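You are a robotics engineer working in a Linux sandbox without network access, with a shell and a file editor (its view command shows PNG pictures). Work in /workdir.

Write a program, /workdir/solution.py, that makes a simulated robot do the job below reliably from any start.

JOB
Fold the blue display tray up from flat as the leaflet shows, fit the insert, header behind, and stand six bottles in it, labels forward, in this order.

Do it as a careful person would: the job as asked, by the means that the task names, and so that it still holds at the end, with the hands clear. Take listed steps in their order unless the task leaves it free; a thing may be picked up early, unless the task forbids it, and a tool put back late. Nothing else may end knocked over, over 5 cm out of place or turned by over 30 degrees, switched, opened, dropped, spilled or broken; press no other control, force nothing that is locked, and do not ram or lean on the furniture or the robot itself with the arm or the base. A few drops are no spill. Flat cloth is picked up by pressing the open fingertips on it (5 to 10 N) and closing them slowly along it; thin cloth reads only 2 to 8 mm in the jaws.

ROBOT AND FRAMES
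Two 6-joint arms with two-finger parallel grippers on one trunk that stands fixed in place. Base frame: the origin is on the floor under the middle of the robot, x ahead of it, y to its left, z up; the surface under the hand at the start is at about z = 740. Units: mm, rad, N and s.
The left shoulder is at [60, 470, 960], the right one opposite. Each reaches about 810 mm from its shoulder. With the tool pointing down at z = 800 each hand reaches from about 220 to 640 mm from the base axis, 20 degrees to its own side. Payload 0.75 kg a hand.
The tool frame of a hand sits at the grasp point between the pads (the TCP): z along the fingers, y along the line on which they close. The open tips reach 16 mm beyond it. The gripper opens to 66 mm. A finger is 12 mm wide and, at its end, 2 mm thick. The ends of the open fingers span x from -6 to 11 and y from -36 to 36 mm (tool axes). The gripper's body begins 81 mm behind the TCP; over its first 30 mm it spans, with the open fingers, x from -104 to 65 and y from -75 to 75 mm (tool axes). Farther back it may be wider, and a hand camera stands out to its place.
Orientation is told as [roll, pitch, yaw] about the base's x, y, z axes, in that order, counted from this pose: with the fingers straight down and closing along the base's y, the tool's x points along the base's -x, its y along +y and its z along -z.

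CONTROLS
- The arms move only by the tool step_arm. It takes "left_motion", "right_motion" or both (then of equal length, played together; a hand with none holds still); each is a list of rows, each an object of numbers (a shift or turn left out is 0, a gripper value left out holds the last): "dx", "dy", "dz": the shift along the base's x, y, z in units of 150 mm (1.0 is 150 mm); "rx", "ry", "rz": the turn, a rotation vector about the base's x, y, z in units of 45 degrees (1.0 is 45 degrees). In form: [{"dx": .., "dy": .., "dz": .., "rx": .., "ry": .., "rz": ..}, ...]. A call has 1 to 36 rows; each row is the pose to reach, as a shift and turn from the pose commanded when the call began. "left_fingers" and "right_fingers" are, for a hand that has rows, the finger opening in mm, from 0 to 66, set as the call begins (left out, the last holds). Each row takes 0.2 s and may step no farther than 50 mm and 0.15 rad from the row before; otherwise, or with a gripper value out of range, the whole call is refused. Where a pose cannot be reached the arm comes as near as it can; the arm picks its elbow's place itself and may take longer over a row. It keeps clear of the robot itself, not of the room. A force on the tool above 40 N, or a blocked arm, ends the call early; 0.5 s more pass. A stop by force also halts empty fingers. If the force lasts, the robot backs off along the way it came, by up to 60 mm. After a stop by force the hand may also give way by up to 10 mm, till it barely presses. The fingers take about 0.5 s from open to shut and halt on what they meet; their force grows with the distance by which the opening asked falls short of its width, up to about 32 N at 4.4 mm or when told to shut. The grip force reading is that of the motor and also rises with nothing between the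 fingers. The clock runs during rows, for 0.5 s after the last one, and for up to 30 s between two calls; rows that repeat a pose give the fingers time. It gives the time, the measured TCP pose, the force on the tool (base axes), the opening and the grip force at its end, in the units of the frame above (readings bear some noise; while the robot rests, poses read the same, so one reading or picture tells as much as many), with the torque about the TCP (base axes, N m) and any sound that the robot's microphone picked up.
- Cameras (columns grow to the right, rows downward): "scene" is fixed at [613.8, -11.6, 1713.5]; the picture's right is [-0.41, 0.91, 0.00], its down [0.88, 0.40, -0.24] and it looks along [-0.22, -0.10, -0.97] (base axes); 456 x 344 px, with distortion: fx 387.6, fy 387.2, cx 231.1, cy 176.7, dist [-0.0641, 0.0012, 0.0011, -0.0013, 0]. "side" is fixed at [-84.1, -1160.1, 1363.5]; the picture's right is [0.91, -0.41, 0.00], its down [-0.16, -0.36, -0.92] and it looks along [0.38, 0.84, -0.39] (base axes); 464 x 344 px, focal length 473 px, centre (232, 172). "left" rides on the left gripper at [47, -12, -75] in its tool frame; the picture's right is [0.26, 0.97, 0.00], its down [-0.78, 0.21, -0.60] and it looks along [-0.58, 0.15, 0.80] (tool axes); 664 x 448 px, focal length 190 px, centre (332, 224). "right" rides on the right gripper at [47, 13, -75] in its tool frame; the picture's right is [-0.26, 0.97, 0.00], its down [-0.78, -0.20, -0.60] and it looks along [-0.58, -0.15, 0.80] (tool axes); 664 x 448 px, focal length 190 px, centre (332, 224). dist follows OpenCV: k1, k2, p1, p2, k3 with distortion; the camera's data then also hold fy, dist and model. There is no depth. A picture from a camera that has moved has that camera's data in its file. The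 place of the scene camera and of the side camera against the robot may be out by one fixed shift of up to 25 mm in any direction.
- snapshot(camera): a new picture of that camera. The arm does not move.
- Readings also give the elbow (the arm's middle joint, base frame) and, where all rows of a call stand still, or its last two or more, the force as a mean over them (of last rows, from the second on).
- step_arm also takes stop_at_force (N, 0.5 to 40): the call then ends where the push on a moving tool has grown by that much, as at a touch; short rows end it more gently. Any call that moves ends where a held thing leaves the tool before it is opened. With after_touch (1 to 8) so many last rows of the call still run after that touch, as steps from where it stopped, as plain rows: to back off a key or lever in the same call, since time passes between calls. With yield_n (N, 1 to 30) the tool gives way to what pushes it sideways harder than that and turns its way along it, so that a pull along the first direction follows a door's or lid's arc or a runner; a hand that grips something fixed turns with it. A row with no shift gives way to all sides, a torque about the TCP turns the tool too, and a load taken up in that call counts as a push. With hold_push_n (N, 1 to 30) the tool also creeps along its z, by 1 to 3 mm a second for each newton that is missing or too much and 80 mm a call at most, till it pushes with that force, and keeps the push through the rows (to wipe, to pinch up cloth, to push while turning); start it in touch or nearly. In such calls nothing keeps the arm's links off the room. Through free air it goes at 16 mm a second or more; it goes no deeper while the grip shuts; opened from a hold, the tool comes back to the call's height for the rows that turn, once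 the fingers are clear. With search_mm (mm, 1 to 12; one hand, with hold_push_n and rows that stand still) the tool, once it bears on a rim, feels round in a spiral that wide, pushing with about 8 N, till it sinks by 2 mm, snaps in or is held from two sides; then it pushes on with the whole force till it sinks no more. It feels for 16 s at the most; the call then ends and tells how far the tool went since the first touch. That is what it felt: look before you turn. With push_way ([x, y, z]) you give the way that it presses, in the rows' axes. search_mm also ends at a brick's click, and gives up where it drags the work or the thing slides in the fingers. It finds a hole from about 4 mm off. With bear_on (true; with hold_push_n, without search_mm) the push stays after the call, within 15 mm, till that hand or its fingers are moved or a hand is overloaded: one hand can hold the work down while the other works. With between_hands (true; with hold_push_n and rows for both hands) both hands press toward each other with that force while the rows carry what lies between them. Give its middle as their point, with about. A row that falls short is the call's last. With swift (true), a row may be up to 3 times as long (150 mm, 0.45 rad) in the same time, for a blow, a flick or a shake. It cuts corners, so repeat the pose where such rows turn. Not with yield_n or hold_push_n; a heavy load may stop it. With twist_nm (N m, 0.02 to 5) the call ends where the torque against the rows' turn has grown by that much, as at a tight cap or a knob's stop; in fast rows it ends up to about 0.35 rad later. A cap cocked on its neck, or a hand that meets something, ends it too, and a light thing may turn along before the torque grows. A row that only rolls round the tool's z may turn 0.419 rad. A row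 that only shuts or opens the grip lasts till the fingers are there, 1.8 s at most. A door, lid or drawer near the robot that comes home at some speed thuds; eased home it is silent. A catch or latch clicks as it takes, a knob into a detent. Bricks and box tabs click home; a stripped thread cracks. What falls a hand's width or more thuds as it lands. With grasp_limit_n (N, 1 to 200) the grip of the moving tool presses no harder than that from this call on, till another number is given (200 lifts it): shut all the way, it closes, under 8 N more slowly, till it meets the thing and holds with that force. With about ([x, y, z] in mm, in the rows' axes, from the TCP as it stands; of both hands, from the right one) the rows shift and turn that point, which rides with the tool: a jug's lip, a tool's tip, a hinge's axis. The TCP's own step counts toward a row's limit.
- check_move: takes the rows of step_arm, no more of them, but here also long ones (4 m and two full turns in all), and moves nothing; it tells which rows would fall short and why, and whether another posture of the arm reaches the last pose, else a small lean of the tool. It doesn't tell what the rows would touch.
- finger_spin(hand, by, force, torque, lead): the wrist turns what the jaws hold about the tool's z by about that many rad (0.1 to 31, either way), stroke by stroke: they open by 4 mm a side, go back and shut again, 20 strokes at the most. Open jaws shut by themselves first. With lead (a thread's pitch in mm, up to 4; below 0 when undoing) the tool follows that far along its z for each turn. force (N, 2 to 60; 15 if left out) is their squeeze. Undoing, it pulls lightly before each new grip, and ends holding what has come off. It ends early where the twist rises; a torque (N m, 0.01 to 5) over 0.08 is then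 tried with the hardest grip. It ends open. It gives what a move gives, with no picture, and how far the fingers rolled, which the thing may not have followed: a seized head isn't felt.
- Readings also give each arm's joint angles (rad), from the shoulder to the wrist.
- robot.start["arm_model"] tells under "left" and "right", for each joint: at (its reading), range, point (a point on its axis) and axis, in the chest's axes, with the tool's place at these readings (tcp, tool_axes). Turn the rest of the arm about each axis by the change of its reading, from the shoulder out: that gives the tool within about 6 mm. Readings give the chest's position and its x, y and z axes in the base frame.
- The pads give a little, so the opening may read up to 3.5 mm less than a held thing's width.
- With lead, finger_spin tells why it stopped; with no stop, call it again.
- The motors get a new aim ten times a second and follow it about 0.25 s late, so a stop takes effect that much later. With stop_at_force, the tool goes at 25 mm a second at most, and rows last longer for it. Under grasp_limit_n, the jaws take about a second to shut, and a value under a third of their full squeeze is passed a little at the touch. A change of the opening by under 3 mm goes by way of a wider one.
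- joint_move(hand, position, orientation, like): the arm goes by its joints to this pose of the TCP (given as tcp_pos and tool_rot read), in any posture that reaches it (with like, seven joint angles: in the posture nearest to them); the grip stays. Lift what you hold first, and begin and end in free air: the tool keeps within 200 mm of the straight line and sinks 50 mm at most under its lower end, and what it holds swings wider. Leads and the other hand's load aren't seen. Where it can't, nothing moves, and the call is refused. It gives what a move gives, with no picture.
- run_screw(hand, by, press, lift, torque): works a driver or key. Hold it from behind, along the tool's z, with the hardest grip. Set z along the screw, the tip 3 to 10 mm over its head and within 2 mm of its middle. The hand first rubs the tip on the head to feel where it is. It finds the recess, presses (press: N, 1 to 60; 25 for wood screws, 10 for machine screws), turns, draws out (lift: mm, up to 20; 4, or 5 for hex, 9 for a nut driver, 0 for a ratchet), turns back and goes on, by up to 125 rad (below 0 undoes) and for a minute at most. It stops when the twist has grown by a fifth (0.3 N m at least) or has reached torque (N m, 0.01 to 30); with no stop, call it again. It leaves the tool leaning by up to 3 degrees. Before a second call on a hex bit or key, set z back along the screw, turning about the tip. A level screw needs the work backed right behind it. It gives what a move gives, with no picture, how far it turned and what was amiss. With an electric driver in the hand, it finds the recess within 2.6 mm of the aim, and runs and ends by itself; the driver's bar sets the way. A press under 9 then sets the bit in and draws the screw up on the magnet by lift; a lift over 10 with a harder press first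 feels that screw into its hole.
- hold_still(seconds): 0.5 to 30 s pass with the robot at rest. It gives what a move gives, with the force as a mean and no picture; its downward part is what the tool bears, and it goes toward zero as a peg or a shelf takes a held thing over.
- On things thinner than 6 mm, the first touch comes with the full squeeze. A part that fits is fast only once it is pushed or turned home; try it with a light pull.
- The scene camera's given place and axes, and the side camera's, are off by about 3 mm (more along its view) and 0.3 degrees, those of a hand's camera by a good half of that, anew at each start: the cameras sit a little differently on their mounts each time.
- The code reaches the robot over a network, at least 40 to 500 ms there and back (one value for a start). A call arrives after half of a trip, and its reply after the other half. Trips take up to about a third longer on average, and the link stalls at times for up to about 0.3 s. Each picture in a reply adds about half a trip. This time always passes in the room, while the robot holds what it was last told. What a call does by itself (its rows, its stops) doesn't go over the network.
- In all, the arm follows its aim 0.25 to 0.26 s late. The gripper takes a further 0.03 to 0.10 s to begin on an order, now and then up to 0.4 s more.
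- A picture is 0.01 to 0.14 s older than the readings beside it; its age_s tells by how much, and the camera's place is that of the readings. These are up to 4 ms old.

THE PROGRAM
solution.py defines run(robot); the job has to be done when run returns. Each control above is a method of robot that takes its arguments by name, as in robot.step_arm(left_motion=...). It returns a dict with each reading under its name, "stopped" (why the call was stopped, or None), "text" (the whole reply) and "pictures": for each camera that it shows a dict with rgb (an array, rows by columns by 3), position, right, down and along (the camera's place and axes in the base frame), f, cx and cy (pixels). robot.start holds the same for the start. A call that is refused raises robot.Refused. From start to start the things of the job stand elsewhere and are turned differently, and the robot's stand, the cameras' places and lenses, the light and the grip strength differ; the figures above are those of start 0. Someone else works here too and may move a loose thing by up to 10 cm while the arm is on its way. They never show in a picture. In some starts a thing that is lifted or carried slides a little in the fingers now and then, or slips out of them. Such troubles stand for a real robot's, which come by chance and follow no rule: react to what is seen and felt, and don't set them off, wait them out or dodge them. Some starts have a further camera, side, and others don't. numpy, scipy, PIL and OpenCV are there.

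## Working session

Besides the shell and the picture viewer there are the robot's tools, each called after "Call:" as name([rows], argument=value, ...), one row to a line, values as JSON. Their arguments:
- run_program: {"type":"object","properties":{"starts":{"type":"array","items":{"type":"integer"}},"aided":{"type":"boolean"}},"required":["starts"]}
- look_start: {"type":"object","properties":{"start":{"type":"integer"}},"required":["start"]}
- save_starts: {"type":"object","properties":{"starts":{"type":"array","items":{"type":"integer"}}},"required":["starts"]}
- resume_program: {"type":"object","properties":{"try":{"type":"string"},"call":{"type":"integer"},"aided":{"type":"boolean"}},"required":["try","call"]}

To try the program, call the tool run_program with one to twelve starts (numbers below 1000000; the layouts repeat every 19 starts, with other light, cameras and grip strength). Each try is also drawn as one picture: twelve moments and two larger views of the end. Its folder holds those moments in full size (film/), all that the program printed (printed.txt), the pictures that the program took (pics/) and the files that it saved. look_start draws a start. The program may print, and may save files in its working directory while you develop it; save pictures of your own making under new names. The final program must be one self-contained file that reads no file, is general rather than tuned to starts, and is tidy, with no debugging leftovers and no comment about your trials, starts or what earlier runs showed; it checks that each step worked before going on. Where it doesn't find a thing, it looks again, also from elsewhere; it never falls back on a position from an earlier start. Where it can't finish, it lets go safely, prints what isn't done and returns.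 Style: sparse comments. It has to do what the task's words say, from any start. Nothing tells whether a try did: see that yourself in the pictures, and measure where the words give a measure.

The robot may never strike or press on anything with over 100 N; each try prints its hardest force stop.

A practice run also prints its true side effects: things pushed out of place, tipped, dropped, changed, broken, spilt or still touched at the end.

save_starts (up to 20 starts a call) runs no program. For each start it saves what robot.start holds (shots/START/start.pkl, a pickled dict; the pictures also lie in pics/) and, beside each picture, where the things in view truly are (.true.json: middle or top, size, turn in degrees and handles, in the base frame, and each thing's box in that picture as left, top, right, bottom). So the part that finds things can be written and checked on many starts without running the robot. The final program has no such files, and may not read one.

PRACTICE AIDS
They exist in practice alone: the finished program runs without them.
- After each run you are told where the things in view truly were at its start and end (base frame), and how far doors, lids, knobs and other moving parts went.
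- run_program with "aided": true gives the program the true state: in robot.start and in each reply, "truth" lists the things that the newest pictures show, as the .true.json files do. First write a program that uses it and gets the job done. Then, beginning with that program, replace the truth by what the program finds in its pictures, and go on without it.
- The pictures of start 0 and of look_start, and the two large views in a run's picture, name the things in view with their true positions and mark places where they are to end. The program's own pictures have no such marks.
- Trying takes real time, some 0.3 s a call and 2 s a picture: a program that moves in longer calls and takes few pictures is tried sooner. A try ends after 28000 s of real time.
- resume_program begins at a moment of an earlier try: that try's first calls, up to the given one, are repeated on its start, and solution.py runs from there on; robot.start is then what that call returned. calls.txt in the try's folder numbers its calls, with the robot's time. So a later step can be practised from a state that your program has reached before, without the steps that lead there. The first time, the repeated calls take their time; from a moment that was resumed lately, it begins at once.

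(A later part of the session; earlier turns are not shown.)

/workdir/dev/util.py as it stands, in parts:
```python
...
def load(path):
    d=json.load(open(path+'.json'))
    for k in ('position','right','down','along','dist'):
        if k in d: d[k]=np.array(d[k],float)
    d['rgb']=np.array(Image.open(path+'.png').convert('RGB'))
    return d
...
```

View /workdir/pics/sheet.png

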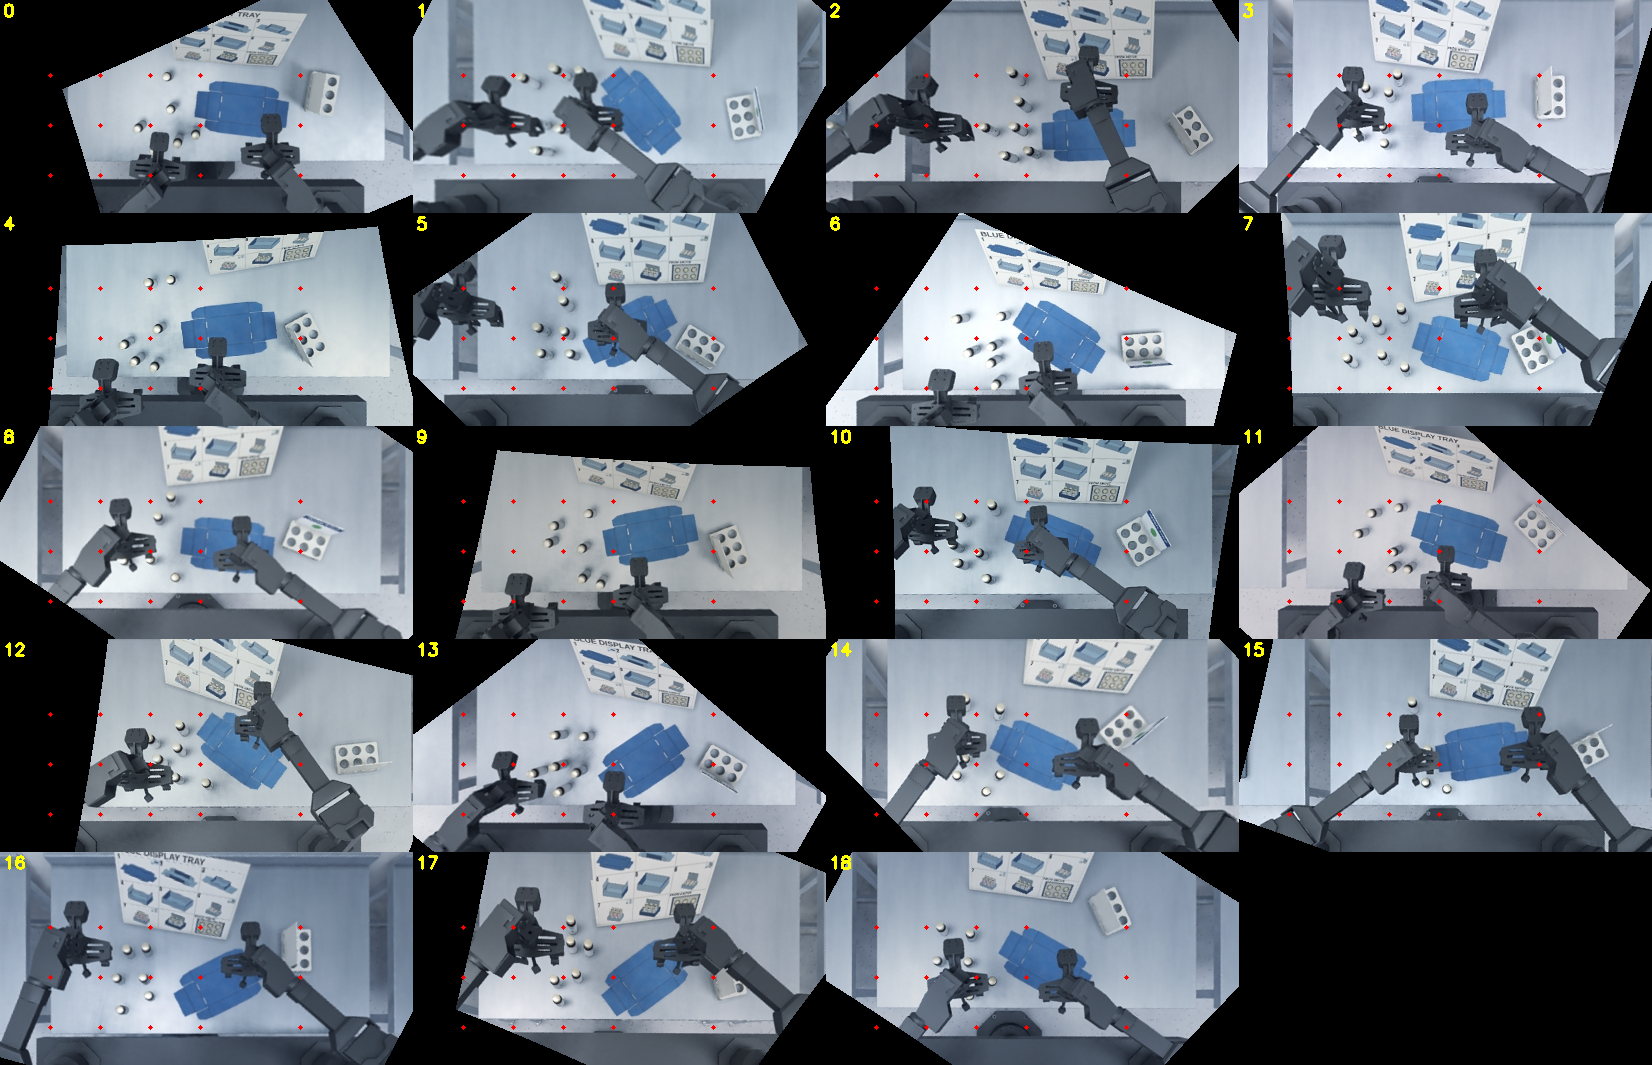

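```bash
cd /workdir; ls; ls src dev; cat src/a_base.py src/b_cam.py
```

```text
dev
geo.py
o
pics
runs
sheet
shots
solution.py
src
start0
summ.py
dev:
D3.pkl
__pycache__
an1.py
an10.py
an11.py
an12.py
an13.py
an14.py
an15.py
an16.py
an2.py
an3.py
an4.py
an5.py
an6.py
an7.py
an8.py
an9.py
cal3.pkl
devlib.py
kin.py
lib0.py
poses3.pkl
t1.py
util.py
vis0.py

src:
a_base.py
b_cam.py
c_hand.py
d_tray.py
e_rig.py
import numpy as np
import cv2
from scipy.ndimage import map_coordinates
from scipy.optimize import least_squares
from scipy.spatial.transform import Rotation

TABLE = 740.0
CARD = 1.6
UP = np.array([0.0, 0.0, 1.0])
DOWN = np.diag([-1.0, 1.0, -1.0])
rad = np.radians


class Failed(Exception):
    """A step did not work."""


def rx(a):
    c, s = np.cos(a), np.sin(a)
    return np.array([[1, 0, 0], [0, c, -s], [0, s, c]])


def ry(a):
    c, s = np.cos(a), np.sin(a)
    return np.array([[c, 0, s], [0, 1, 0], [-s, 0, c]])


def rz(a):
    c, s = np.cos(a), np.sin(a)
    return np.array([[c, -s, 0], [s, c, 0], [0, 0, 1]])


def expm(v):
    return cv2.Rodrigues(np.array(v, float))[0]


def logm(R):
    return Rotation.from_matrix(R).as_rotvec()


def vec(*v):
    return np.array(v, float)


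def unit(v):
    return np.asarray(v, float) / np.linalg.norm(v)


def wrap(a):
    return (a + np.pi) % (2 * np.pi) - np.pi


def jacobian(f, x, steps):
    f0 = f(x)
    return f0, np.array([(f(x + d) - f0) / h for d, h in zip(np.diag(steps), steps)]).T


# ---------------------------------------------------------------- kinematics

SHOULDER = {"left": vec(60, 470, 960), "right": vec(60, -470, 960)}
UPPER, FORE, HAND = vec(60, 0, 300), 300.0, 199.8
Q_LOW = vec(-3.0, -1.75, 0.33, -2.95, -1.75, -2.95)
Q_HIGH = vec(3.0, 1.19, 3.0, 2.95, 2.12, 2.95)
TIP = vec(4.0, 0.0, 16.0)


def chain(side, q):
    """Elbow, wrist and tool rotation."""
    base = rz(q[0])
    elbow = SHOULDER[side] + base @ ry(q[1]) @ UPPER
    fore = base @ ry(q[1] + q[2])
    return elbow, elbow + fore[:, 2] * FORE, fore @ rz(q[3]) @ ry(q[4]) @ rz(q[5])


def forward(side, q):
    _, wrist, R = chain(side, q)
    return wrist + R[:, 2] * HAND, R


def inverse(side, p, R, near=None):
    w = p - R[:, 2] * HAND - SHOULDER[side]
    upper, bend = np.linalg.norm(UPPER), np.arctan2(UPPER[0], UPPER[2])
    e = np.arccos(np.clip((w @ w - upper ** 2 - FORE ** 2) / (2 * upper * FORE), -1, 1))
    q0 = np.arctan2(w[1], w[0])
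    q1 = np.arctan2(np.hypot(w[0], w[1]), w[2]) - np.arctan2(FORE * np.sin(e), upper + FORE * np.cos(e)) - bend
    M = (rz(q0) @ ry(q1 + e + bend)).T @ R
    q = vec(q0, q1, e + bend, np.arctan2(M[1, 2], M[0, 2]), np.arccos(np.clip(M[2, 2], -1, 1)),
            np.arctan2(M[2, 1], -M[2, 0]))
    if near is not None:
        other = vec(*q[:3], wrap(q[3] + np.pi), -q[4], wrap(q[5] + np.pi))
        if np.abs(other - near)[3:5].sum() < np.abs(q - near)[3:5].sum():
            return other
    return q


def in_range(q, margin=0.0):
    return bool(np.all(q > Q_LOW + margin) and np.all(q < Q_HIGH - margin))


def gravity(side, q):
    """Rough torques of the arm's own weight on shoulder, elbow, roll and pitch joints (N m)."""
    elbow, wrist, R = chain(side, q)
    across, fore = rz(q[0])[:, 1], (wrist - elbow) / FORE
    pitch = (rz(q[0]) @ ry(q[1] + q[2]) @ rz(q[3]))[:, 1]
    hand = wrist + R[:, 2] * 90
    arms = [0.4 * (elbow - SHOULDER[side]) + 0.9 * ((elbow + wrist) / 2 + hand - 2 * SHOULDER[side]),
            0.9 * ((wrist - elbow) / 2 + hand - elbow), 0.9 * (hand - wrist), 0.9 * (hand - wrist)]
    return vec(*[0.00981 * (a[0] * ax[1] - a[1] * ax[0]) for a, ax in zip(arms, (across, across, fore, pitch))])


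# joint zeros, sag under the arm's weight, tool offset, base offset
CAL_SD = np.r_[[0.015] * 3, [0.05] * 3, [0.003, 0.004, 0.015, 0.015], [1.5] * 3, [0.02] * 3, [2.5] * 3, [0.004] * 3]


def actual(side, q, cal):
    """Where the tool really is when the joints read q."""
    q = q + cal[:6]
    q[1:5] += cal[6:10] * gravity(side, q)
    p, R = forward(side, q)
    tilt = expm(cal[19:22])
    return SHOULDER[side] + tilt @ (p + R @ cal[10:13] - SHOULDER[side]) + cal[16:19], tilt @ R @ expm(cal[13:16])


# ---------------------------------------------------------------- cameras

def nominal_mount(side):
    s = 1 if side == "right" else -1
    u, _, v = np.linalg.svd(np.array([[-0.256 * s, 0.9667, 0], [-0.7755, -0.2055 * s, -0.597],
                                      [-0.5771, -0.1528 * s, 0.8023]]).T)
    return vec(47.2, 12.5 * s, -75), u @ v


class View:
    """A picture with its camera's pose."""

    def __init__(self, pic, p=None, R=None):
        self.rgb = np.asarray(pic["rgb"])
        self.f, self.c = vec(pic["f"], pic.get("fy", pic["f"])), vec(pic["cx"] - 0.5, pic["cy"] - 0.5)
        self.dist = pic.get("dist")
        self.p = np.array(pic["position"], float) if p is None else p
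        self.R = np.column_stack([pic["right"], pic["down"], pic["along"]]) if R is None else R
        self.soft = cv2.GaussianBlur(self.rgb.astype(np.float32), (0, 0), 0.6)
        self.h, self.w = self.rgb.shape[:2]
        self.free = np.ones((self.h, self.w), np.float32)

    def project(self, X, p=None, R=None):
        Y = (X - (self.p if p is None else p)) @ (self.R if R is None else R)
        u = Y[..., :2] / np.maximum(Y[..., 2:], 1e-3)
        if self.dist is not None:
            r = np.minimum((u * u).sum(-1, keepdims=True), 2.0)
            u = u * (1 + r * (self.dist[0] + r * self.dist[1]))
        return u * self.f + self.c

    def rays(self, u):
        v = d = (np.asarray(u, float) - self.c) / self.f
        if self.dist is not None:
            for _ in range(4):
                r = (v * v).sum(-1, keepdims=True)
                v = d / (1 + r * (self.dist[0] + r * self.dist[1]))
        return np.concatenate([v, np.ones_like(v[..., :1])], -1) @ self.R.T

    def on_plane(self, u, z):
        d = self.rays(u)
        return self.p + d * (z - self.p[2]) / np.minimum(d[..., 2:], -1e-6)

    def sample(self, image, u, order=1):
        u = np.clip(u, -10, 5000)
        if image.ndim == 3:
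            return np.stack([self.sample(image[..., k], u, order) for k in range(image.shape[2])], -1)
        return map_coordinates(image, [u[..., 1], u[..., 0]], order=order, cval=0)

    def blueness(self):
        return (self.soft[..., 2] - self.soft[..., 0]) / (self.soft[..., 2] + self.soft[..., 0] + 20)


def peak(score, strength):
    """Sub-sample place of each row's best score."""
    k = np.clip(score.argmax(1), 1, score.shape[1] - 2)
    i = np.arange(len(k))
    a, b, c = strength[i, k - 1], strength[i, k], strength[i, k + 1]
    return k + np.clip(0.5 * (a - c) / np.minimum(a - 2 * b + c, -1e-3), -1, 1)


def robust_fit(residual, x, steps, prior_sd, scale, sd=1.0, rounds=4):
    """Gauss-Newton with Cauchy weights and a prior at zero; gives x, residuals, information."""
    for _ in range(rounds):
        r, J = jacobian(residual, x, steps)
        w = 1 / (1 + (r / scale) ** 2) / sd ** 2
        info = J.T @ (J * w[:, None])
        x = x - np.linalg.solve(info + np.diag(prior_sd ** -2.0), J.T @ (w * r) + x / prior_sd ** 2)
    return x, residual(x), info


def fit_mount(pic, side, width):
    """The camera's place on its hand, from the outline of the fingers in its picture."""
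    p0, R0 = nominal_mount(side)
    view = View(pic, p0, R0)
    corners = np.array([[9.2, 0, 16.15], [-1.05, 0, 16.15], [-25.2, 6.3, -55], [21, 25, -42]])
    kind = np.repeat([0, 1, 2], [4, 20, 14])
    part = np.r_[np.linspace(0.25, 0.75, 4), np.linspace(0.05, 0.75, 20), np.linspace(0.04, 0.6, 14)]
    a, b = corners[[0, 1, 0]][kind], corners[[1, 2, 3]][kind]
    X, T = a + (b - a) * part[:, None] + [0, width / 2, 0], (b - a) * 0.01
    X, T = np.vstack([X, X * [1, -1, 1]]), np.vstack([T, T * [1, -1, 1]])
    outward = np.r_[np.where(kind == 2, 1, -1), np.where(kind == 2, -1, 1)]
    x = np.zeros(6)

    def seen(x, X):
        return view.project(X, p0 + x[:3], expm(x[3:]) @ R0)

    for reach in (12, 7, 3, 2):
        u = seen(x, X)
        t = seen(x, X + T) - u
        n = np.c_[t[:, 1], -t[:, 0]] * (outward / np.linalg.norm(t, axis=1))[:, None]
        s = np.arange(-reach - 3, reach + 3.1, 0.25)
        v = view.sample(view.soft[..., 2], u[:, None] + n[:, None] * s[:, None])
        rise = v[:, 14:-10] - v[:, 10:-14]
        score = rise * (v[:, :-24] < 0.62 * v[:, 24:])
        ok = score.max(1) > 8
        goal = u + n * (0.25 * peak(score, rise) - reach)[:, None]
        x, _, _ = robust_fit(lambda x: ((seen(x, X) - goal) * n).sum(1)[ok], x, [0.01] * 3 + [1e-5] * 3,
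                             vec(2, 2, 2.5, 0.003, 0.003, 0.003), reach / 4, 0.6)
    return p0 + x[:3], expm(x[3:]) @ R0


def finger_mask(view, mount, width):
    """1 where the hand's own fingers do not cover the picture."""
    free = np.ones((view.h, view.w), np.uint8)
    tip = [[9.2, 0, 16.2], [-1.1, 0, 16.2]]
    bars = (tip + [[-25.5, 6.3, -55], [-25.5, 27, -55], [-17, 6, -55], [0, 0, 0]],
            tip + [[21, 25, -42], [22, 4, -42], [15, 4, -45], [0, 0, 0]],
            [[x, y, z] for y in (4.5, 26) for x, z in ((21, -41), (26.5, -46), (28, -53), (25, -64), (14, -48), (14, -64))],
            [[x, y, z] for y in (5, 26) for x, z in ((-26, -54), (25, -59), (25, -80), (-5, -80), (-26, -66))])
    for bar in bars:
        for s in (1, -1):
            u = view.project((np.array(bar) + [0, width / 2, 0]) * [1, s, 1], *mount)
            cv2.fillConvexPoly(free, cv2.convexHull(np.clip(u, -3000, 3000).astype(np.int32)), 0)
    return cv2.erode(free, np.ones((5, 5), np.uint8)).astype(np.float32)
```

```bash
cd /workdir; cat src/c_hand.py src/d_tray.py src/e_rig.py
```

```text
# ---------------------------------------------------------------- hands

PLAY = vec(3.6, 11.3, 7.6, 2, 1.5, 4) * 1e-3
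SAG = vec(2.4, 2.5, 14, 7) * 1e-3
GIVE = vec(4, 4, 4, 8, 4, 8) * 1e-3


def pieces(a, b, step, turn):
    return int(np.ceil(max(1, np.linalg.norm(b[0] - a[0]) / step, np.linalg.norm(logm(b[1] @ a[1].T)) / turn)))


def between(a, b, n):
    spin = logm(b[1] @ a[1].T)
    return [(a[0] + (b[0] - a[0]) * k / n, expm(spin * k / n) @ a[1]) for k in range(1, n + 1)]


class Hand:
    """One arm. Poses are true poses; friction and sag in the joints are made up for."""

    def __init__(self, robot, side):
        self.robot, self.side = robot, side
        self.sign = 1 if side == "right" else -1
        self.cal = np.zeros(len(CAL_SD))
        self.q = None
        self.read(robot.start)
        p, R = forward(side, self.q - np.r_[0, SAG * gravity(side, self.q), 0])
        self.command, self.goal = (p, DOWN if np.linalg.norm(logm(R @ DOWN.T)) < 0.04 else R), self.q.copy()
        self.shift, self.way = np.zeros(3), np.zeros(6)
        self.push, self.contact = np.zeros(3), TIP
        self.mount = fit_mount(robot.start["pictures"][side], side, self.width)

    def read(self, reply):
        side = self.side
        joints = np.array(reply[side + "_joint angles"])[[0, 1, 3, 4, 5, 6]] * [self.sign, 1, 1, self.sign, 1, self.sign]
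        R = Rotation.from_euler("xyz", reply[side + "_tool_rot"]).as_matrix() @ DOWN
        self.q = inverse(side, np.array(reply[side + "_tcp_pos"]), R, joints)
        self.width, self.grip = reply[side + "_width"], reply[side + "_finger_force"]
        self.force = np.array(reply[side + "_ft_force"])

    def pose(self):
        return actual(self.side, self.q, self.cal)

    def aim(self):
        return actual(self.side, self.goal, self.cal)

    def point(self, offset=TIP):
        p, R = self.pose()
        return p + R @ offset

    def joints(self, p, R, near=None):
        """The joint readings at which the tool is truly at this pose."""
        q = inverse(self.side, p, R, near)
        for _ in range(4):
            (pr, Rr), (pa, Ra) = forward(self.side, q), actual(self.side, q, self.cal)
            q = inverse(self.side, pr + p - pa, R @ Ra.T @ Rr, q)
        return q

    def reaches(self, p, R, margin=0.05):
        return in_range(self.joints(p, R), margin)

    def plan(self, poses, step=30.0, turn=0.12):
        """Joint goals along straight lines through the poses."""
        last, goals = self.aim(), [self.goal]
        for pose in poses:
            for p, R in between(last, pose, pieces(last, pose, step, turn)):
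                goals.append(self.joints(p, R, goals[-1]))
                if not in_range(goals[-1], -0.03):
                    raise Failed(f"the {self.side} arm cannot reach {np.round(p)}")
            last = pose
        return goals[1:]

    def torques(self, q):
        """What the joints must add (N m) for the hand to push with the force wanted."""
        def work(q):
            p, R = forward(self.side, q)
            return (p + R @ self.contact) @ self.push / 1000
        return jacobian(work, q, np.full(6, 1e-5))[1] if self.push.any() else np.zeros(6)

    def lead(self, q, share=1.0):
        """The command for a joint goal; each joint is led by its sag and by its friction's dead band."""
        self.way = np.clip(self.way + (q - self.goal) / 0.001, -1, 1)
        self.goal, torque = q, self.torques(q)
        loaded = np.minimum(abs(torque) / 0.5, 1)
        self.way = self.way * (1 - loaded) + np.sign(torque) * loaded
        led = q + self.way * PLAY * share + torque * GIVE
        led[1:5] -= SAG * gravity(self.side, q)
        p, R = forward(self.side, np.clip(led, Q_LOW, Q_HIGH))
        return p + self.shift, R

    def rows(self, commands):
        (p0, R0), self.command = self.command, commands[-1]
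        values = [[*(p - p0) / 150, *logm(R @ R0.T) / (np.pi / 4)] for p, R in commands]
        return [dict(zip(("dx", "dy", "dz", "rx", "ry", "rz"), map(float, v))) for v in values]

    def learn(self, focus=TIP):
        """Takes what the hand, at rest in free air, still lacks of its goal as a lasting offset."""
        p, R = self.aim()
        lack = p + R @ focus - self.point(focus)
        if np.linalg.norm(lack) < 25:
            self.shift, self.goal = self.shift + lack, self.joints(p - lack, R, self.goal)

    def resync(self):
        """After a stop the command is the measured pose."""
        self.command, self.goal, self.way = forward(self.side, self.q), self.q.copy(), np.zeros(6)

    def look(self):
        pic = self.robot.snapshot(camera=self.side)["pictures"][self.side]
        view = View(pic, *self.camera(self.q, self.cal))
        view.hand, view.q, view.free = self, self.q.copy(), finger_mask(view, self.mount, self.width)
        return view

    def camera(self, q, cal):
        p, R = actual(self.side, q, cal)
        return p + R @ self.mount[0], R @ self.mount[1]


# ---------------------------------------------------------------- the flat blank

BLANK_EDGES = [((0, 106), (88, 106)), ((90, 104.4), (118.3, 102.55)), ((118.3, 102.55), (143.5, 88.5)),
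               ((143.5, 88.5), (143.5, 65.2)), ((141, 56.7), (189.1, 53.6)), ((189.1, 53.6), (189.1, 43)),
               ((189.1, 20), (189.1, 0))]


def blank_outline(step=4.0):
    points, normals = [], []
    for a, b in np.array(BLANK_EDGES, float):
        t = unit(b - a)
        for s in np.arange(2, np.linalg.norm(b - a) - 1.5, step):
            for flip in ((1, 1), (1, -1), (-1, 1), (-1, -1)):
                points.append([*(a + t * s) * flip, CARD])
                normals.append([*vec(-t[1], t[0]) * flip, 0])
    return np.array(points), np.array(normals)


def blue_edges(view, X, N, T, reach, p=None, R=None):
    """Where blue card ends near the points X, searching along N: pixels, their normals, which were found."""
    u = view.project(X, p, R)
    t = view.project(X + T * 0.5, p, R) - u
    n = np.c_[t[:, 1], -t[:, 0]] / (np.linalg.norm(t, axis=1)[:, None] + 1e-9)
    n *= np.sign(((view.project(X + N * 0.5, p, R) - u) * n).sum(1))[:, None]
    line = u[:, None] + n[:, None] * np.arange(-reach - 3, reach + 3.1, 0.5)[:, None]
    blue, red, free = (view.sample(i, line) for i in (view.blueness(), view.soft[..., 0], view.free))
    rise = red[:, 7:-5] - red[:, 5:-7]
    score = rise * ((blue[:, :-12] > 0.2) & (blue[:, 12:] < blue[:, :-12] - 0.12) & (red[:, 12:] > 60)
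                    & (free[:, :-12] > 0.9) & (free[:, 12:] > 0.9))
    return u + n * (0.5 * peak(score, rise) - reach)[:, None], n, score.max(1) > 6


def sight_blank(view, pose, reaches=(30, 20, 12, 8, 5, 4, 3, 3)):
    """The camera's pose in the frame of the flat blank, with its information matrix and the share of edge found."""
    X, N = blank_outline()
    T, spin = np.cross(N, UP), rz(pose[2])
    p, R = spin.T @ (view.p - [*pose[:2], TABLE]), spin.T @ view.R
    x = np.zeros(6)
    for reach in reaches:
        pc, Rc = p + x[:3], expm(x[3:]) @ R
        P = X - np.outer(((pc - X) * N).sum(1) > 0, [0, 0, 0.9])
        goal, n, ok = blue_edges(view, P, N, T, reach, pc, Rc)
        ok &= (P - pc) @ Rc[:, 2] > 20
        if ok.sum() < 30:
            return None
        x, r, info = robust_fit(lambda x: ((view.project(P[ok], p + x[:3], expm(x[3:]) @ R) - goal[ok]) * n[ok]).sum(1),
                                x, [0.01] * 3 + [1e-5] * 3, vec(25, 25, 25, 0.12, 0.12, 0.12), reach / 5, 1.0)
    shown = (view.sample(view.free, view.project(X, pc, Rc)) > 0.9) & ((X - pc) @ Rc[:, 2] > 20)
    return p + x[:3], expm(x[3:]) @ R, info, (abs(r) < 1).sum() / max(shown.sum(), 1)


def calibrate(hands, sightings, poses):
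    """Fits both arms' errors and the blank's poses to all sightings (view, index of the pose, result)."""
    n = len(CAL_SD)
    floor = np.diag(np.r_[[0.3] * 3, [0.0012] * 3] ** 2)
    weights = [np.linalg.cholesky(np.linalg.inv(np.linalg.inv(s[2] + np.eye(6) * 1e-4) + floor)).T for _, _, s in sightings]

    def residual(x):
        out = [x[:2 * n] / np.tile(CAL_SD, 2), (x[2 * n:] - np.ravel(poses)) / 100]
        for (view, k, (ps, Rs, _, _)), W in zip(sightings, weights):
            i = hands.index(view.hand)
            p, R = view.hand.camera(view.q, x[i * n:i * n + n])
            pose = x[2 * n + 3 * k:]
            spin = rz(pose[2])
            out.append(W @ np.r_[spin.T @ (p - [*pose[:2], TABLE]) - ps, logm(spin.T @ R @ Rs.T)])
        return np.concatenate(out)

    x = np.r_[hands[0].cal, hands[1].cal, np.ravel(poses)]
    for _ in range(3):
        r, J = jacobian(residual, x, np.full(len(x), 1e-5))
        x = x - np.linalg.lstsq(J, r, rcond=None)[0]
    hands[0].cal, hands[1].cal = x[:n], x[n:2 * n]
    return list(x[2 * n:].reshape(-1, 3)), residual(x)[2 * n + 3 * len(poses):].reshape(-1, 6)


def tool(yaw=0.0, lean=0.0, toward=0.0):
    """Fingers down and closing along yaw + 90 degrees, then leaned so that they point toward that heading."""
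    return expm(lean * vec(np.sin(toward), -np.cos(toward), 0)) @ rz(yaw) @ DOWN


class Rig:
    def __init__(self, robot):
        self.robot = robot
        self.left, self.right = self.hands = [Hand(robot, "left"), Hand(robot, "right")]
        self.reply = robot.start

    def play(self, goals, fingers=None, rest=1, lead=1.0, **options):
        """Runs lists of joint goals, given by hand, together."""
        count = max(len(g) for g in goals.values()) + rest
        commands, last = {hand: [] for hand in goals}, {hand: hand.command for hand in goals}
        for k in range(count):
            new = {hand: hand.lead(g[k] if k < len(g) else hand.goal, lead) for hand, g in goals.items()}
            parts = max(pieces(last[hand], new[hand], 48, 0.14) for hand in goals)
            for hand in goals:
                commands[hand] += between(last[hand], new[hand], parts)
            last = new
        for first in range(0, len(commands[hand]), 36):
            args = dict(options)
            for hand in goals:
                args[hand.side + "_motion"] = hand.rows(commands[hand][first:first + 36])
                if fingers and hand in fingers:
                    args[hand.side + "_fingers"] = float(fingers[hand])
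            self.reply = self.robot.step_arm(**args)
            for hand in self.hands:
                hand.read(self.reply)
            if self.reply["stopped"]:
                for hand in goals:
                    hand.resync()
                break
        return self.reply

    def move(self, hand, *poses, fingers=None, step=30.0, turn=0.11, rest=1, learn=False, **options):
        self.play({hand: hand.plan(poses, step, turn)}, None if fingers is None else {hand: fingers}, rest, **options)
        if learn:
            hand.learn()

    def place(self, hand, p, R, tolerance=1.0, **options):
        """Goes to a pose in free air and corrects till it is there."""
        self.move(hand, (p, R), learn=True, **options)
        for _ in range(4):
            if np.linalg.norm(hand.point() - p - R @ TIP) < tolerance:
                break
            self.move(hand, (p, R), learn=True, rest=0)
```

```bash
cd /workdir; cat dev/devlib.py; echo -------; cat solution.py; echo ------; cat o sheet; cat dev/util.py
```

```text
import pickle,glob,sys,os,contextlib,traceback,time
exec(''.join(open(f).read() for f in sorted(glob.glob('/workdir/src/*.py'))))
np.set_printoptions(suppress=True,precision=1,linewidth=170)
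class Rec:
    def __init__(s,robot):
        s.robot=robot;s.start=robot.start;s.Refused=robot.Refused;s.log=[('start',{},robot.start,None)];s.tag=None;s.last=robot.start
    def __getattr__(s,name):
        f=getattr(s.robot,name)
        def g(**kw):
            r=f(**kw); s.log.append((name,kw,r,s.tag));s.last=r
            if name!='snapshot':
                ex=[l for l in r['text'].split('\n') if l and not l.startswith(('left_','right_','time','chest','left joints','right joints','stops so far'))]
                if ex or r['stopped']: print('   !!',len(s.log)-1,r['stopped'],[e[:230] for e in ex])
                if 'out of reach' in r['text']: raise RuntimeError('reach')
            return r
        return g
    def save(s): pickle.dump(s.log,open('log.pkl','wb'))
def truth(r,name): return [t for t in r['truth'] if t['name']==name]
def angles(r):
    return ' '.join('%s=%.0f'%(''.join(w[0] for w in t['name'].split()[3:]),t['now']) for t in r['truth'] if 'now' in t)
def tray_truth(r):
    t=truth(r,'blue display tray')[0];yaw=t['yaw']-180 if t['yaw']>0 else t['yaw']
    return vec(*t['centre'][:2],rad(yaw))
def dev_run(robot,main):
    robot=Rec(robot)
    try:
        with contextlib.redirect_stdout(open('out.txt','w',buffering=1)):
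            try: main(robot)
            except Exception: print(traceback.format_exc())
    finally: robot.save()
def dev_cal(rig,key):
    f=f'/workdir/dev/cal{key}.pkl';L,R=rig.hands
    if os.path.exists(f):
        L.cal,R.cal,pose=pickle.load(open(f,'rb'));return pose
    pose=tray_truth(rig.robot.start);c=vec(*pose[:2],TABLE);S=[]
    for h,views in ((R,[((-30,-20,150),0,0,0),((-10,-40,110),.9,.5,.8),((0,-50,110),-.5,.5,.3),((-20,-60,90),1.6,.6,1.6),((10,0,120),.2,.4,2.4)]),
                    (L,[((-50,170,200),-.8,.5,-1.),((-40,120,160),-.3,.8,-1.2),((-30,60,130),-1.4,.8,-.9),((-20,30,110),-.9,.9,-1.),((-60,150,190),-2,.5,-1.4)])):
        home=h.pose()
        for d,yaw,lean,tw in views:
            if not h.reaches(c+d,tool(yaw,lean,tw)): print('unreach',d);continue
            rig.move(h,(c+d,tool(yaw,lean,tw)),rest=2,learn=True);v=h.look();s=sight_blank(v,pose)
            if s is None or s[3]<.6: print('bad view',s and s[3]);continue
            S.append((v,0,s));(pose,),res=calibrate(rig.hands,S,[pose]);print(h.side,round(s[3],2),pose,np.degrees(pose[2]),np.abs(res).max(1),h.shift)
        rig.move(h,(vec(330,-330*h.sign,1000),DOWN))
    pickle.dump((L.cal,R.cal,pose),open(f,'wb'));return pose
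class Fr:
    def __init__(s,pose): s.R=rz(pose[2]);s.o=vec(*pose[:2],TABLE);s.yaw=pose[2]
    def w(s,*v): return s.o+s.R@vec(*v)
    def l(s,p): return s.R.T@(p-s.o)
def show(rig,cam,tag=""):
    r=rig.robot.snapshot(camera=cam);print("   pic",len(rig.robot.log)-1,tag,brief(r))
def show_(rig,cam,tag=""):
    r=rig.robot.snapshot(camera=cam);t=truth(r,'blue display tray')
    print('   pic',len(rig.robot.log)-1,tag,angles(r),t and (t[0]['centre'],t[0]['yaw'],t[0]['tilt']))

def fingertip(s,w): return vec(4,s*w/2,16)
def rep(rig,F,h,tag=''):
    print(tag,'tips',F.l(h.point(fingertip(1,h.width))),F.l(h.point(fingertip(-1,h.width))),'w',h.width,h.grip,'F',F.R.T@h.force,brief(rig.reply))
def brief(r):
    t=truth(r,'blue display tray')
    return ' '.join('%s=%.0f'%(''.join(w[0] for w in t['name'].split()[3:]),t['now']) for t in r['truth'] if abs(t.get('now',0))>.5)+(' @%s %s t%s'%(t[0]['centre'],t[0]['yaw'],t[0]['tilt']) if t else '')
def sheet(path,ids=None,cam=None,scale=1,cols=3,crop=None):
    sys.path.insert(0,'/workdir/dev');from util import montage
    L=pickle.load(open(path+'/log.pkl','rb'));ims=[]
    for i,(n,kw,r,t) in enumerate(L):
        if n=='snapshot' and (ids is None or i in ids) and (cam is None or kw['camera']==cam):
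            im=np.array(r['pictures'][kw['camera']]['rgb'])
            if crop: im=im[crop[1]:crop[3],crop[0]:crop[2]].copy()
            cv2.putText(im,str(i),(3,16),0,.55,(255,0,0),2);ims.append(im)
    montage(ims,cols,'/workdir/pics/sheet.png',scale)
def ang(r,name):
    t=truth(r,'blue display tray '+name)
    return t[0]['now'] if t else None
def refit(h,pose):
    v=h.look();s=sight_blank(v,pose)
    if s is None: return pose
    M=v.R@s[1].T;yaw=np.arctan2(M[1,0],M[0,0])
    tip=h.point();local=s[0]+s[1]@v.R.T@(tip-v.p)
    print('   seen',len(h.robot.log)-1,round(s[3],2),'tip z %.2f read %.2f'%(local[2],tip[2]-TABLE),brief(h.robot.last))
    return vec(*(tip-rz(yaw)@local)[:2],yaw)
-------
exec(open('/workdir/dev/devlib.py').read())
def run(robot): dev_run(robot,main)
def main(robot):
    rig=Rig(robot);L,R=rig.hands
    pose=dev_cal(rig,3);F=Fr(pose)
    rig.move(L,(vec(330,330,1000),DOWN))
    def at(y,z,roll,w):
        Rr=rz(yw)@expm(-F.R[:,0]*roll)@expm(F.R[:,1]*pitch)@tool(F.yaw+np.pi)
        return F.w(x,y,z+5*abs(pitch))-Rr@fingertip(-1,w),Rr
    def say(t): print(t,F.l(R.point(fingertip(1,R.width))),F.l(R.point(fingertip(-1,R.width))),R.width,R.grip,ang(rig.reply,'front wall'))
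    for x,yw,pitch,lim in ((0,0,0,10),(70,0,0,10),(20,.3,0,10),(20,0,.2,10),(20,0,-.2,10),(20,0,0,6)):
        print('==',x,yw,pitch,lim);w0=66;y=-107.5+w0*np.cos(yw)-5*abs(yw)
        R.push=vec(0,0,0)
        rig.move(R,at(y,25,-.028,w0),fingers=w0,learn=True,grasp_limit_n=200);pose=refit(R,pose);F=Fr(pose)
        rig.place(R,*at(y,6,-.028,w0))
        R.contact=fingertip(-1,w0);R.push=vec(0,0,-16)
        rig.move(R,at(y,2.3,-.028,w0))
        rig.move(R,at(y,2.3,-.028,w0-2),fingers=w0-14,grasp_limit_n=lim,rest=6)
        say('close');w=R.width;seq=[]
        for roll in (.02,.06,.08,.1,.12,.14,.17,.2,.25,.3,.4):
            rig.move(R,at(y,2.3,roll,w),turn=.03);seq.append((roll,ang(rig.reply,'front wall'),R.width,round(F.l(R.point(fingertip(1,R.width)))[2].item(),1)))
            if seq[-1][1]<1:break
        print(seq)
        if ang(rig.reply,'front wall')>12: show(rig,'right')
        R.push=vec(0,0,0);rig.move(R,at(y,10,roll,w));rig.move(R,at(y,30,0,w),fingers=66,grasp_limit_n=200);print('left at',ang(rig.reply,'front wall'))
        if ang(rig.reply,'front wall')>3: break
        pose=refit(R,pose);F=Fr(pose)
------
#!/bin/bash
for d in $(ls -d /workdir/runs/$(ls /workdir/runs | tail -1 | cut -c1-3)_*); do echo "== $d"; cut -c1-${W:-200} $d/out.txt; done
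#!/usr/bin/env python3
exec(open('/workdir/dev/devlib.py').read())
import argparse
a=argparse.ArgumentParser();a.add_argument('ids',nargs='*',type=int);a.add_argument('-r');a.add_argument('-s',type=float,default=1);a.add_argument('-c',type=int,default=3);a.add_argument('-x');a.add_argument('-m');a=a.parse_args()
d=sorted(glob.glob('/workdir/runs/'+(a.r or '')+'*'))[-1]
sheet(d,a.ids or None,a.m,a.s,a.c,a.x and eval(a.x))
import json, numpy as np, cv2
from PIL import Image
def load(path):
    d=json.load(open(path+'.json'))
    for k in ('position','right','down','along','dist'):
        if k in d: d[k]=np.array(d[k],float)
    d['rgb']=np.array(Image.open(path+'.png').convert('RGB'))
    return d
def montage(ims,cols,path,scale=1):
    ims=[cv2.resize(i,None,fx=scale,fy=scale,interpolation=cv2.INTER_AREA if scale<1 else cv2.INTER_CUBIC) if scale!=1 else i for i in ims]
    h=max(i.shape[0] for i in ims);w=max(i.shape[1] for i in ims)
    rows=(len(ims)+cols-1)//cols
    M=np.zeros((rows*h,cols*w,3),np.uint8)
    for k,i in enumerate(ims): M[(k//cols)*h:(k//cols)*h+i.shape[0],(k%cols)*w:(k%cols)*w+i.shape[1]]=i
    Image.fromarray(M).save(path)
```

View /workdir/start0/pics/000_scene.png

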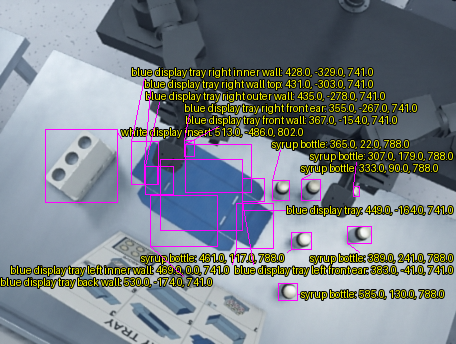

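```bash
cd /workdir; ls pics runs shots/3 shots/3/pics; python3 - <<'E'
import json
d=json.load(open('shots/3/pics/000_scene.true.json'))
print(json.dumps(d)[:5000])
E
```

```text
pics:
a.png
all_left.png
all_right.png
all_scene.png
all_side.png
sheet.png

runs:
002_start0
003_start0
004_start0
005_start3
006_start16
006_start3
006_start8
007_start3
008_start3
009_start3
010_start3
011_start3
012_start3
013_start3
014_start3
015_start3
016_start3
017_start3
018_start3

shots/3:
pics
start.pkl

shots/3/pics:
000_left.json
000_left.png
000_left.true.json
000_right.json
000_right.png
000_right.true.json
000_scene.json
000_scene.png
000_scene.true.json
000_side.json
000_side.png
000_side.true.json
{"time_s": 0.0, "things": [{"name": "blue display tray", "centre": [487.0, -71.0, 741.0], "size": [181.0, 117.0, 2.0], "yaw": -87.0, "tilt": 0, "foot_top_z": [740.0, 742.0], "box": [237, 128, 290, 168]}, {"name": "white display insert", "centre": [516.0, -433.0, 802.0], "size": [166.0, 111.0, 125.0], "yaw": 2.0, "tilt": 0, "foot_top_z": [740.0, 865.0], "box": [348, 96, 391, 155]}, {"name": "syrup bottle", "centre": [324.0, 217.0, 788.0], "size": [35.0, 35.0, 96.0], "yaw": -32.0, "tilt": 0, "foot_top_z": [740.0, 836.0], "box": [175, 194, 190, 208]}, {"name": "syrup bottle", "centre": [388.0, 225.0, 788.0], "size": [35.0, 35.0, 96.0], "yaw": -173.0, "tilt": 0, "foot_top_z": [740.0, 836.0], "box": [174, 175, 186, 189]}, {"name": "syrup bottle", "centre": [580.0, 168.0, 788.0], "size": [35.0, 35.0, 96.0], "yaw": -96.0, "tilt": 0, "foot_top_z": [740.0, 836.0], "box": [186, 114, 200, 133]}, {"name": "syrup bottle", "centre": [357.0, 319.0, 788.0], "size": [35.0, 35.0, 96.0], "yaw": 163.0, "tilt": 0, "foot_top_z": [740.0, 836.0], "box": [141, 186, 158, 201]}, {"name": "syrup bottle", "centre":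 [515.0, 201.0, 788.0], "size": [35.0, 35.0, 96.0], "yaw": -149.0, "tilt": 0, "foot_top_z": [740.0, 836.0], "box": [177, 134, 191, 152]}, {"name": "syrup bottle", "centre": [532.0, 288.0, 788.0], "size": [35.0, 35.0, 96.0], "yaw": 38.0, "tilt": 0, "foot_top_z": [740.0, 836.0], "box": [151, 131, 165, 150]}, {"name": "blue display tray front wall", "centre": [404.0, -74.0, 741.0], "moves": "turns", "axis": [-0.05, 1.0, 0.0], "pivot": [428.0, -73.0, 741.0], "now": -0.0, "shut_open": [90.0, 0.0], "box": [243, 162, 284, 181]}, {"name": "blue display tray left front ear", "centre": [401.0, 39.0, 741.0], "handles": [[404.0, 61.0, 741.0]], "moves": "turns", "axis": [1.0, 0.05, 0.0], "pivot": [400.0, 14.0, 741.0], "now": -0.0, "shut_open": [90.0, 0.0], "box": [227, 169, 245, 182]}, {"name": "blue display tray right front ear", "centre": [411.0, -188.0, 741.0], "handles": [[416.0, -209.0, 741.0]], "moves": "turns", "axis": [-1.0, -0.05, 0.0], "pivot": [408.0, -163.0, 741.0], "now": 0.0, "shut_open": [90.0, 0.0]}, {"name": "blue display tray left inner wall", "centre": [479.0, 95.0, 741.0], "handles": [[478.0, 110.0, 741.0]], "moves": "turns", "axis": [1.0, 0.05, 0.0], "pivot": [480.0, 72.0, 741.0], "now": -0.0, "shut_open": [90.0, 0.0], "box": [209, 138, 227, 171]}, {"name": "blue display tray left outer wall", "centre": [481.0, 44.0, 741.0], "moves": "turns", "axis": [1.0, 0.05, 0.0], "pivot": [482.0, 20.0, 741.0], "now": 0.0, "shut_open": [90.0, 0.0], "box": [223, 135, 243, 170]}, {"name": "blue display tray left wall top", "centre": [480.0, 70.0, 741.0], "moves": "turns", "axis": [1.0, 0.05, 0.0], "pivot": [480.0, 67.0, 741.0], "now": -0.0, "shut_open": [90.0, 0.0], "box": [222, 137, 228, 170]}, {"name": "blue display tray right outer wall", "centre": [492.0, -185.0, 741.0], "moves":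 "turns", "axis": [-1.0, -0.05, 0.0], "pivot": [491.0, -161.0, 741.0], "now": 0.0, "shut_open": [90.0, 0.0], "box": [290, 126, 309, 160]}, {"name": "blue display tray right wall top", "centre": [493.0, -211.0, 741.0], "moves": "turns", "axis": [-1.0, -0.05, 0.0], "pivot": [493.0, -208.0, 741.0], "now": -0.0, "shut_open": [90.0, 0.0], "box": [303, 127, 311, 158]}]}
```

```bash
cd /workdir; python3 - <<'E'
import json,glob,numpy as np
for s in range(19):
    T={}
    B=set();
    for f in glob.glob(f'shots/{s}/pics/*.true.json'):
        for t in json.load(open(f))['things']:
            if t['name']=='syrup bottle': B.add((int(t['centre'][0]),int(t['centre'][1])))
            else: T[t['name']]=t
    t=T['blue display tray'];i=T.get('white display insert')
    dl=[int(min(np.hypot(b[0]-60,b[1]-470),np.hypot(b[0]-60,b[1]+470))) for b in B]
    print(s,[int(v) for v in t['centre'][:2]],int(t['yaw']),'ins',i and ([int(v) for v in i['centre'][:2]],int(i['yaw'])),' '.join('%d,%d'%b for b in sorted(B,key=lambda b:b[1])),'far',max(dl))
print([n for n in T if 'tray' not in n])
E
```

```text
0 [449, -164] -97 ins ([513, -486], -10) 365,22 333,90 461,117 585,130 307,179 389,241 far 625
1 [447, -122] -140 ins ([419, -531], -169) 575,79 362,156 585,173 283,243 390,253 553,294 far 646
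2 [374, -244] -88 ins ([387, -652], 35) 293,-35 479,1 383,18 587,28 276,55 382,131 far 687
3 [487, -71] -87 ins ([516, -433], 2) 580,168 515,201 324,217 388,225 532,288 357,319 far 601
4 [424, -107] -84 ins ([396, -412], 28) 623,112 439,161 298,174 611,195 318,247 381,287 far 667
5 [429, -68] 117 ins ([364, -347], 59) 329,148 412,170 526,172 616,200 331,258 426,268 far 618
6 [395, -131] -122 ins ([357, -467], 94) 485,79 231,97 372,114 311,117 349,200 476,243 far 577
7 [372, -79] -107 ins ([363, -361], -154) 276,135 490,148 322,219 444,239 407,328 309,347 far 537
8 [431, -119] -96 ins ([450, -433], -112) 298,90 602,107 527,156 366,184 434,257 361,284 far 652
9 [464, -137] 100 ins ([409, -452], 20) 289,51 554,95 310,119 423,120 509,225 444,247 far 620
10 [438, -109] -111 ins ([441, -447], -150) 565,117 292,138 388,167 521,235 350,244 418,264 far 616
11 [449, -71] 74 ins ([485, -386], -136) 330,117 565,154 396,172 332,179 544,257 465,308 far 595
12 [460, -162] -126 ins ([427, -621], 96) 319,-29 535,68 452,78 340,86 409,151 485,181 far 622
13 [417, -132] 124 ins ([397, -450], 60) 519,83 381,111 310,175 523,191 404,191 379,272 far 600
14 [439, -56] -115 ins ([540, -396], 130) 352,103 597,103 290,155 634,232 412,233 350,264 far 650
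15 [452, -167] -81 ins ([442, -568], -62) 297,-21 443,51 320,59 620,109 408,118 456,192 far 666
16 [386, -89] -63 ins ([519, -393], 1) 334,193 514,203 402,213 507,274 281,299 401,314 far 526
17 [403, -126] 127 ins ([406, -449], 14) 503,106 396,151 591,171 514,171 302,221 373,231 far 609
18 [463, -83] -119 ins ([674, -340], 25) 390,133 569,216 336,218 464,224 593,327 467,339 far 568
['white display insert']
```

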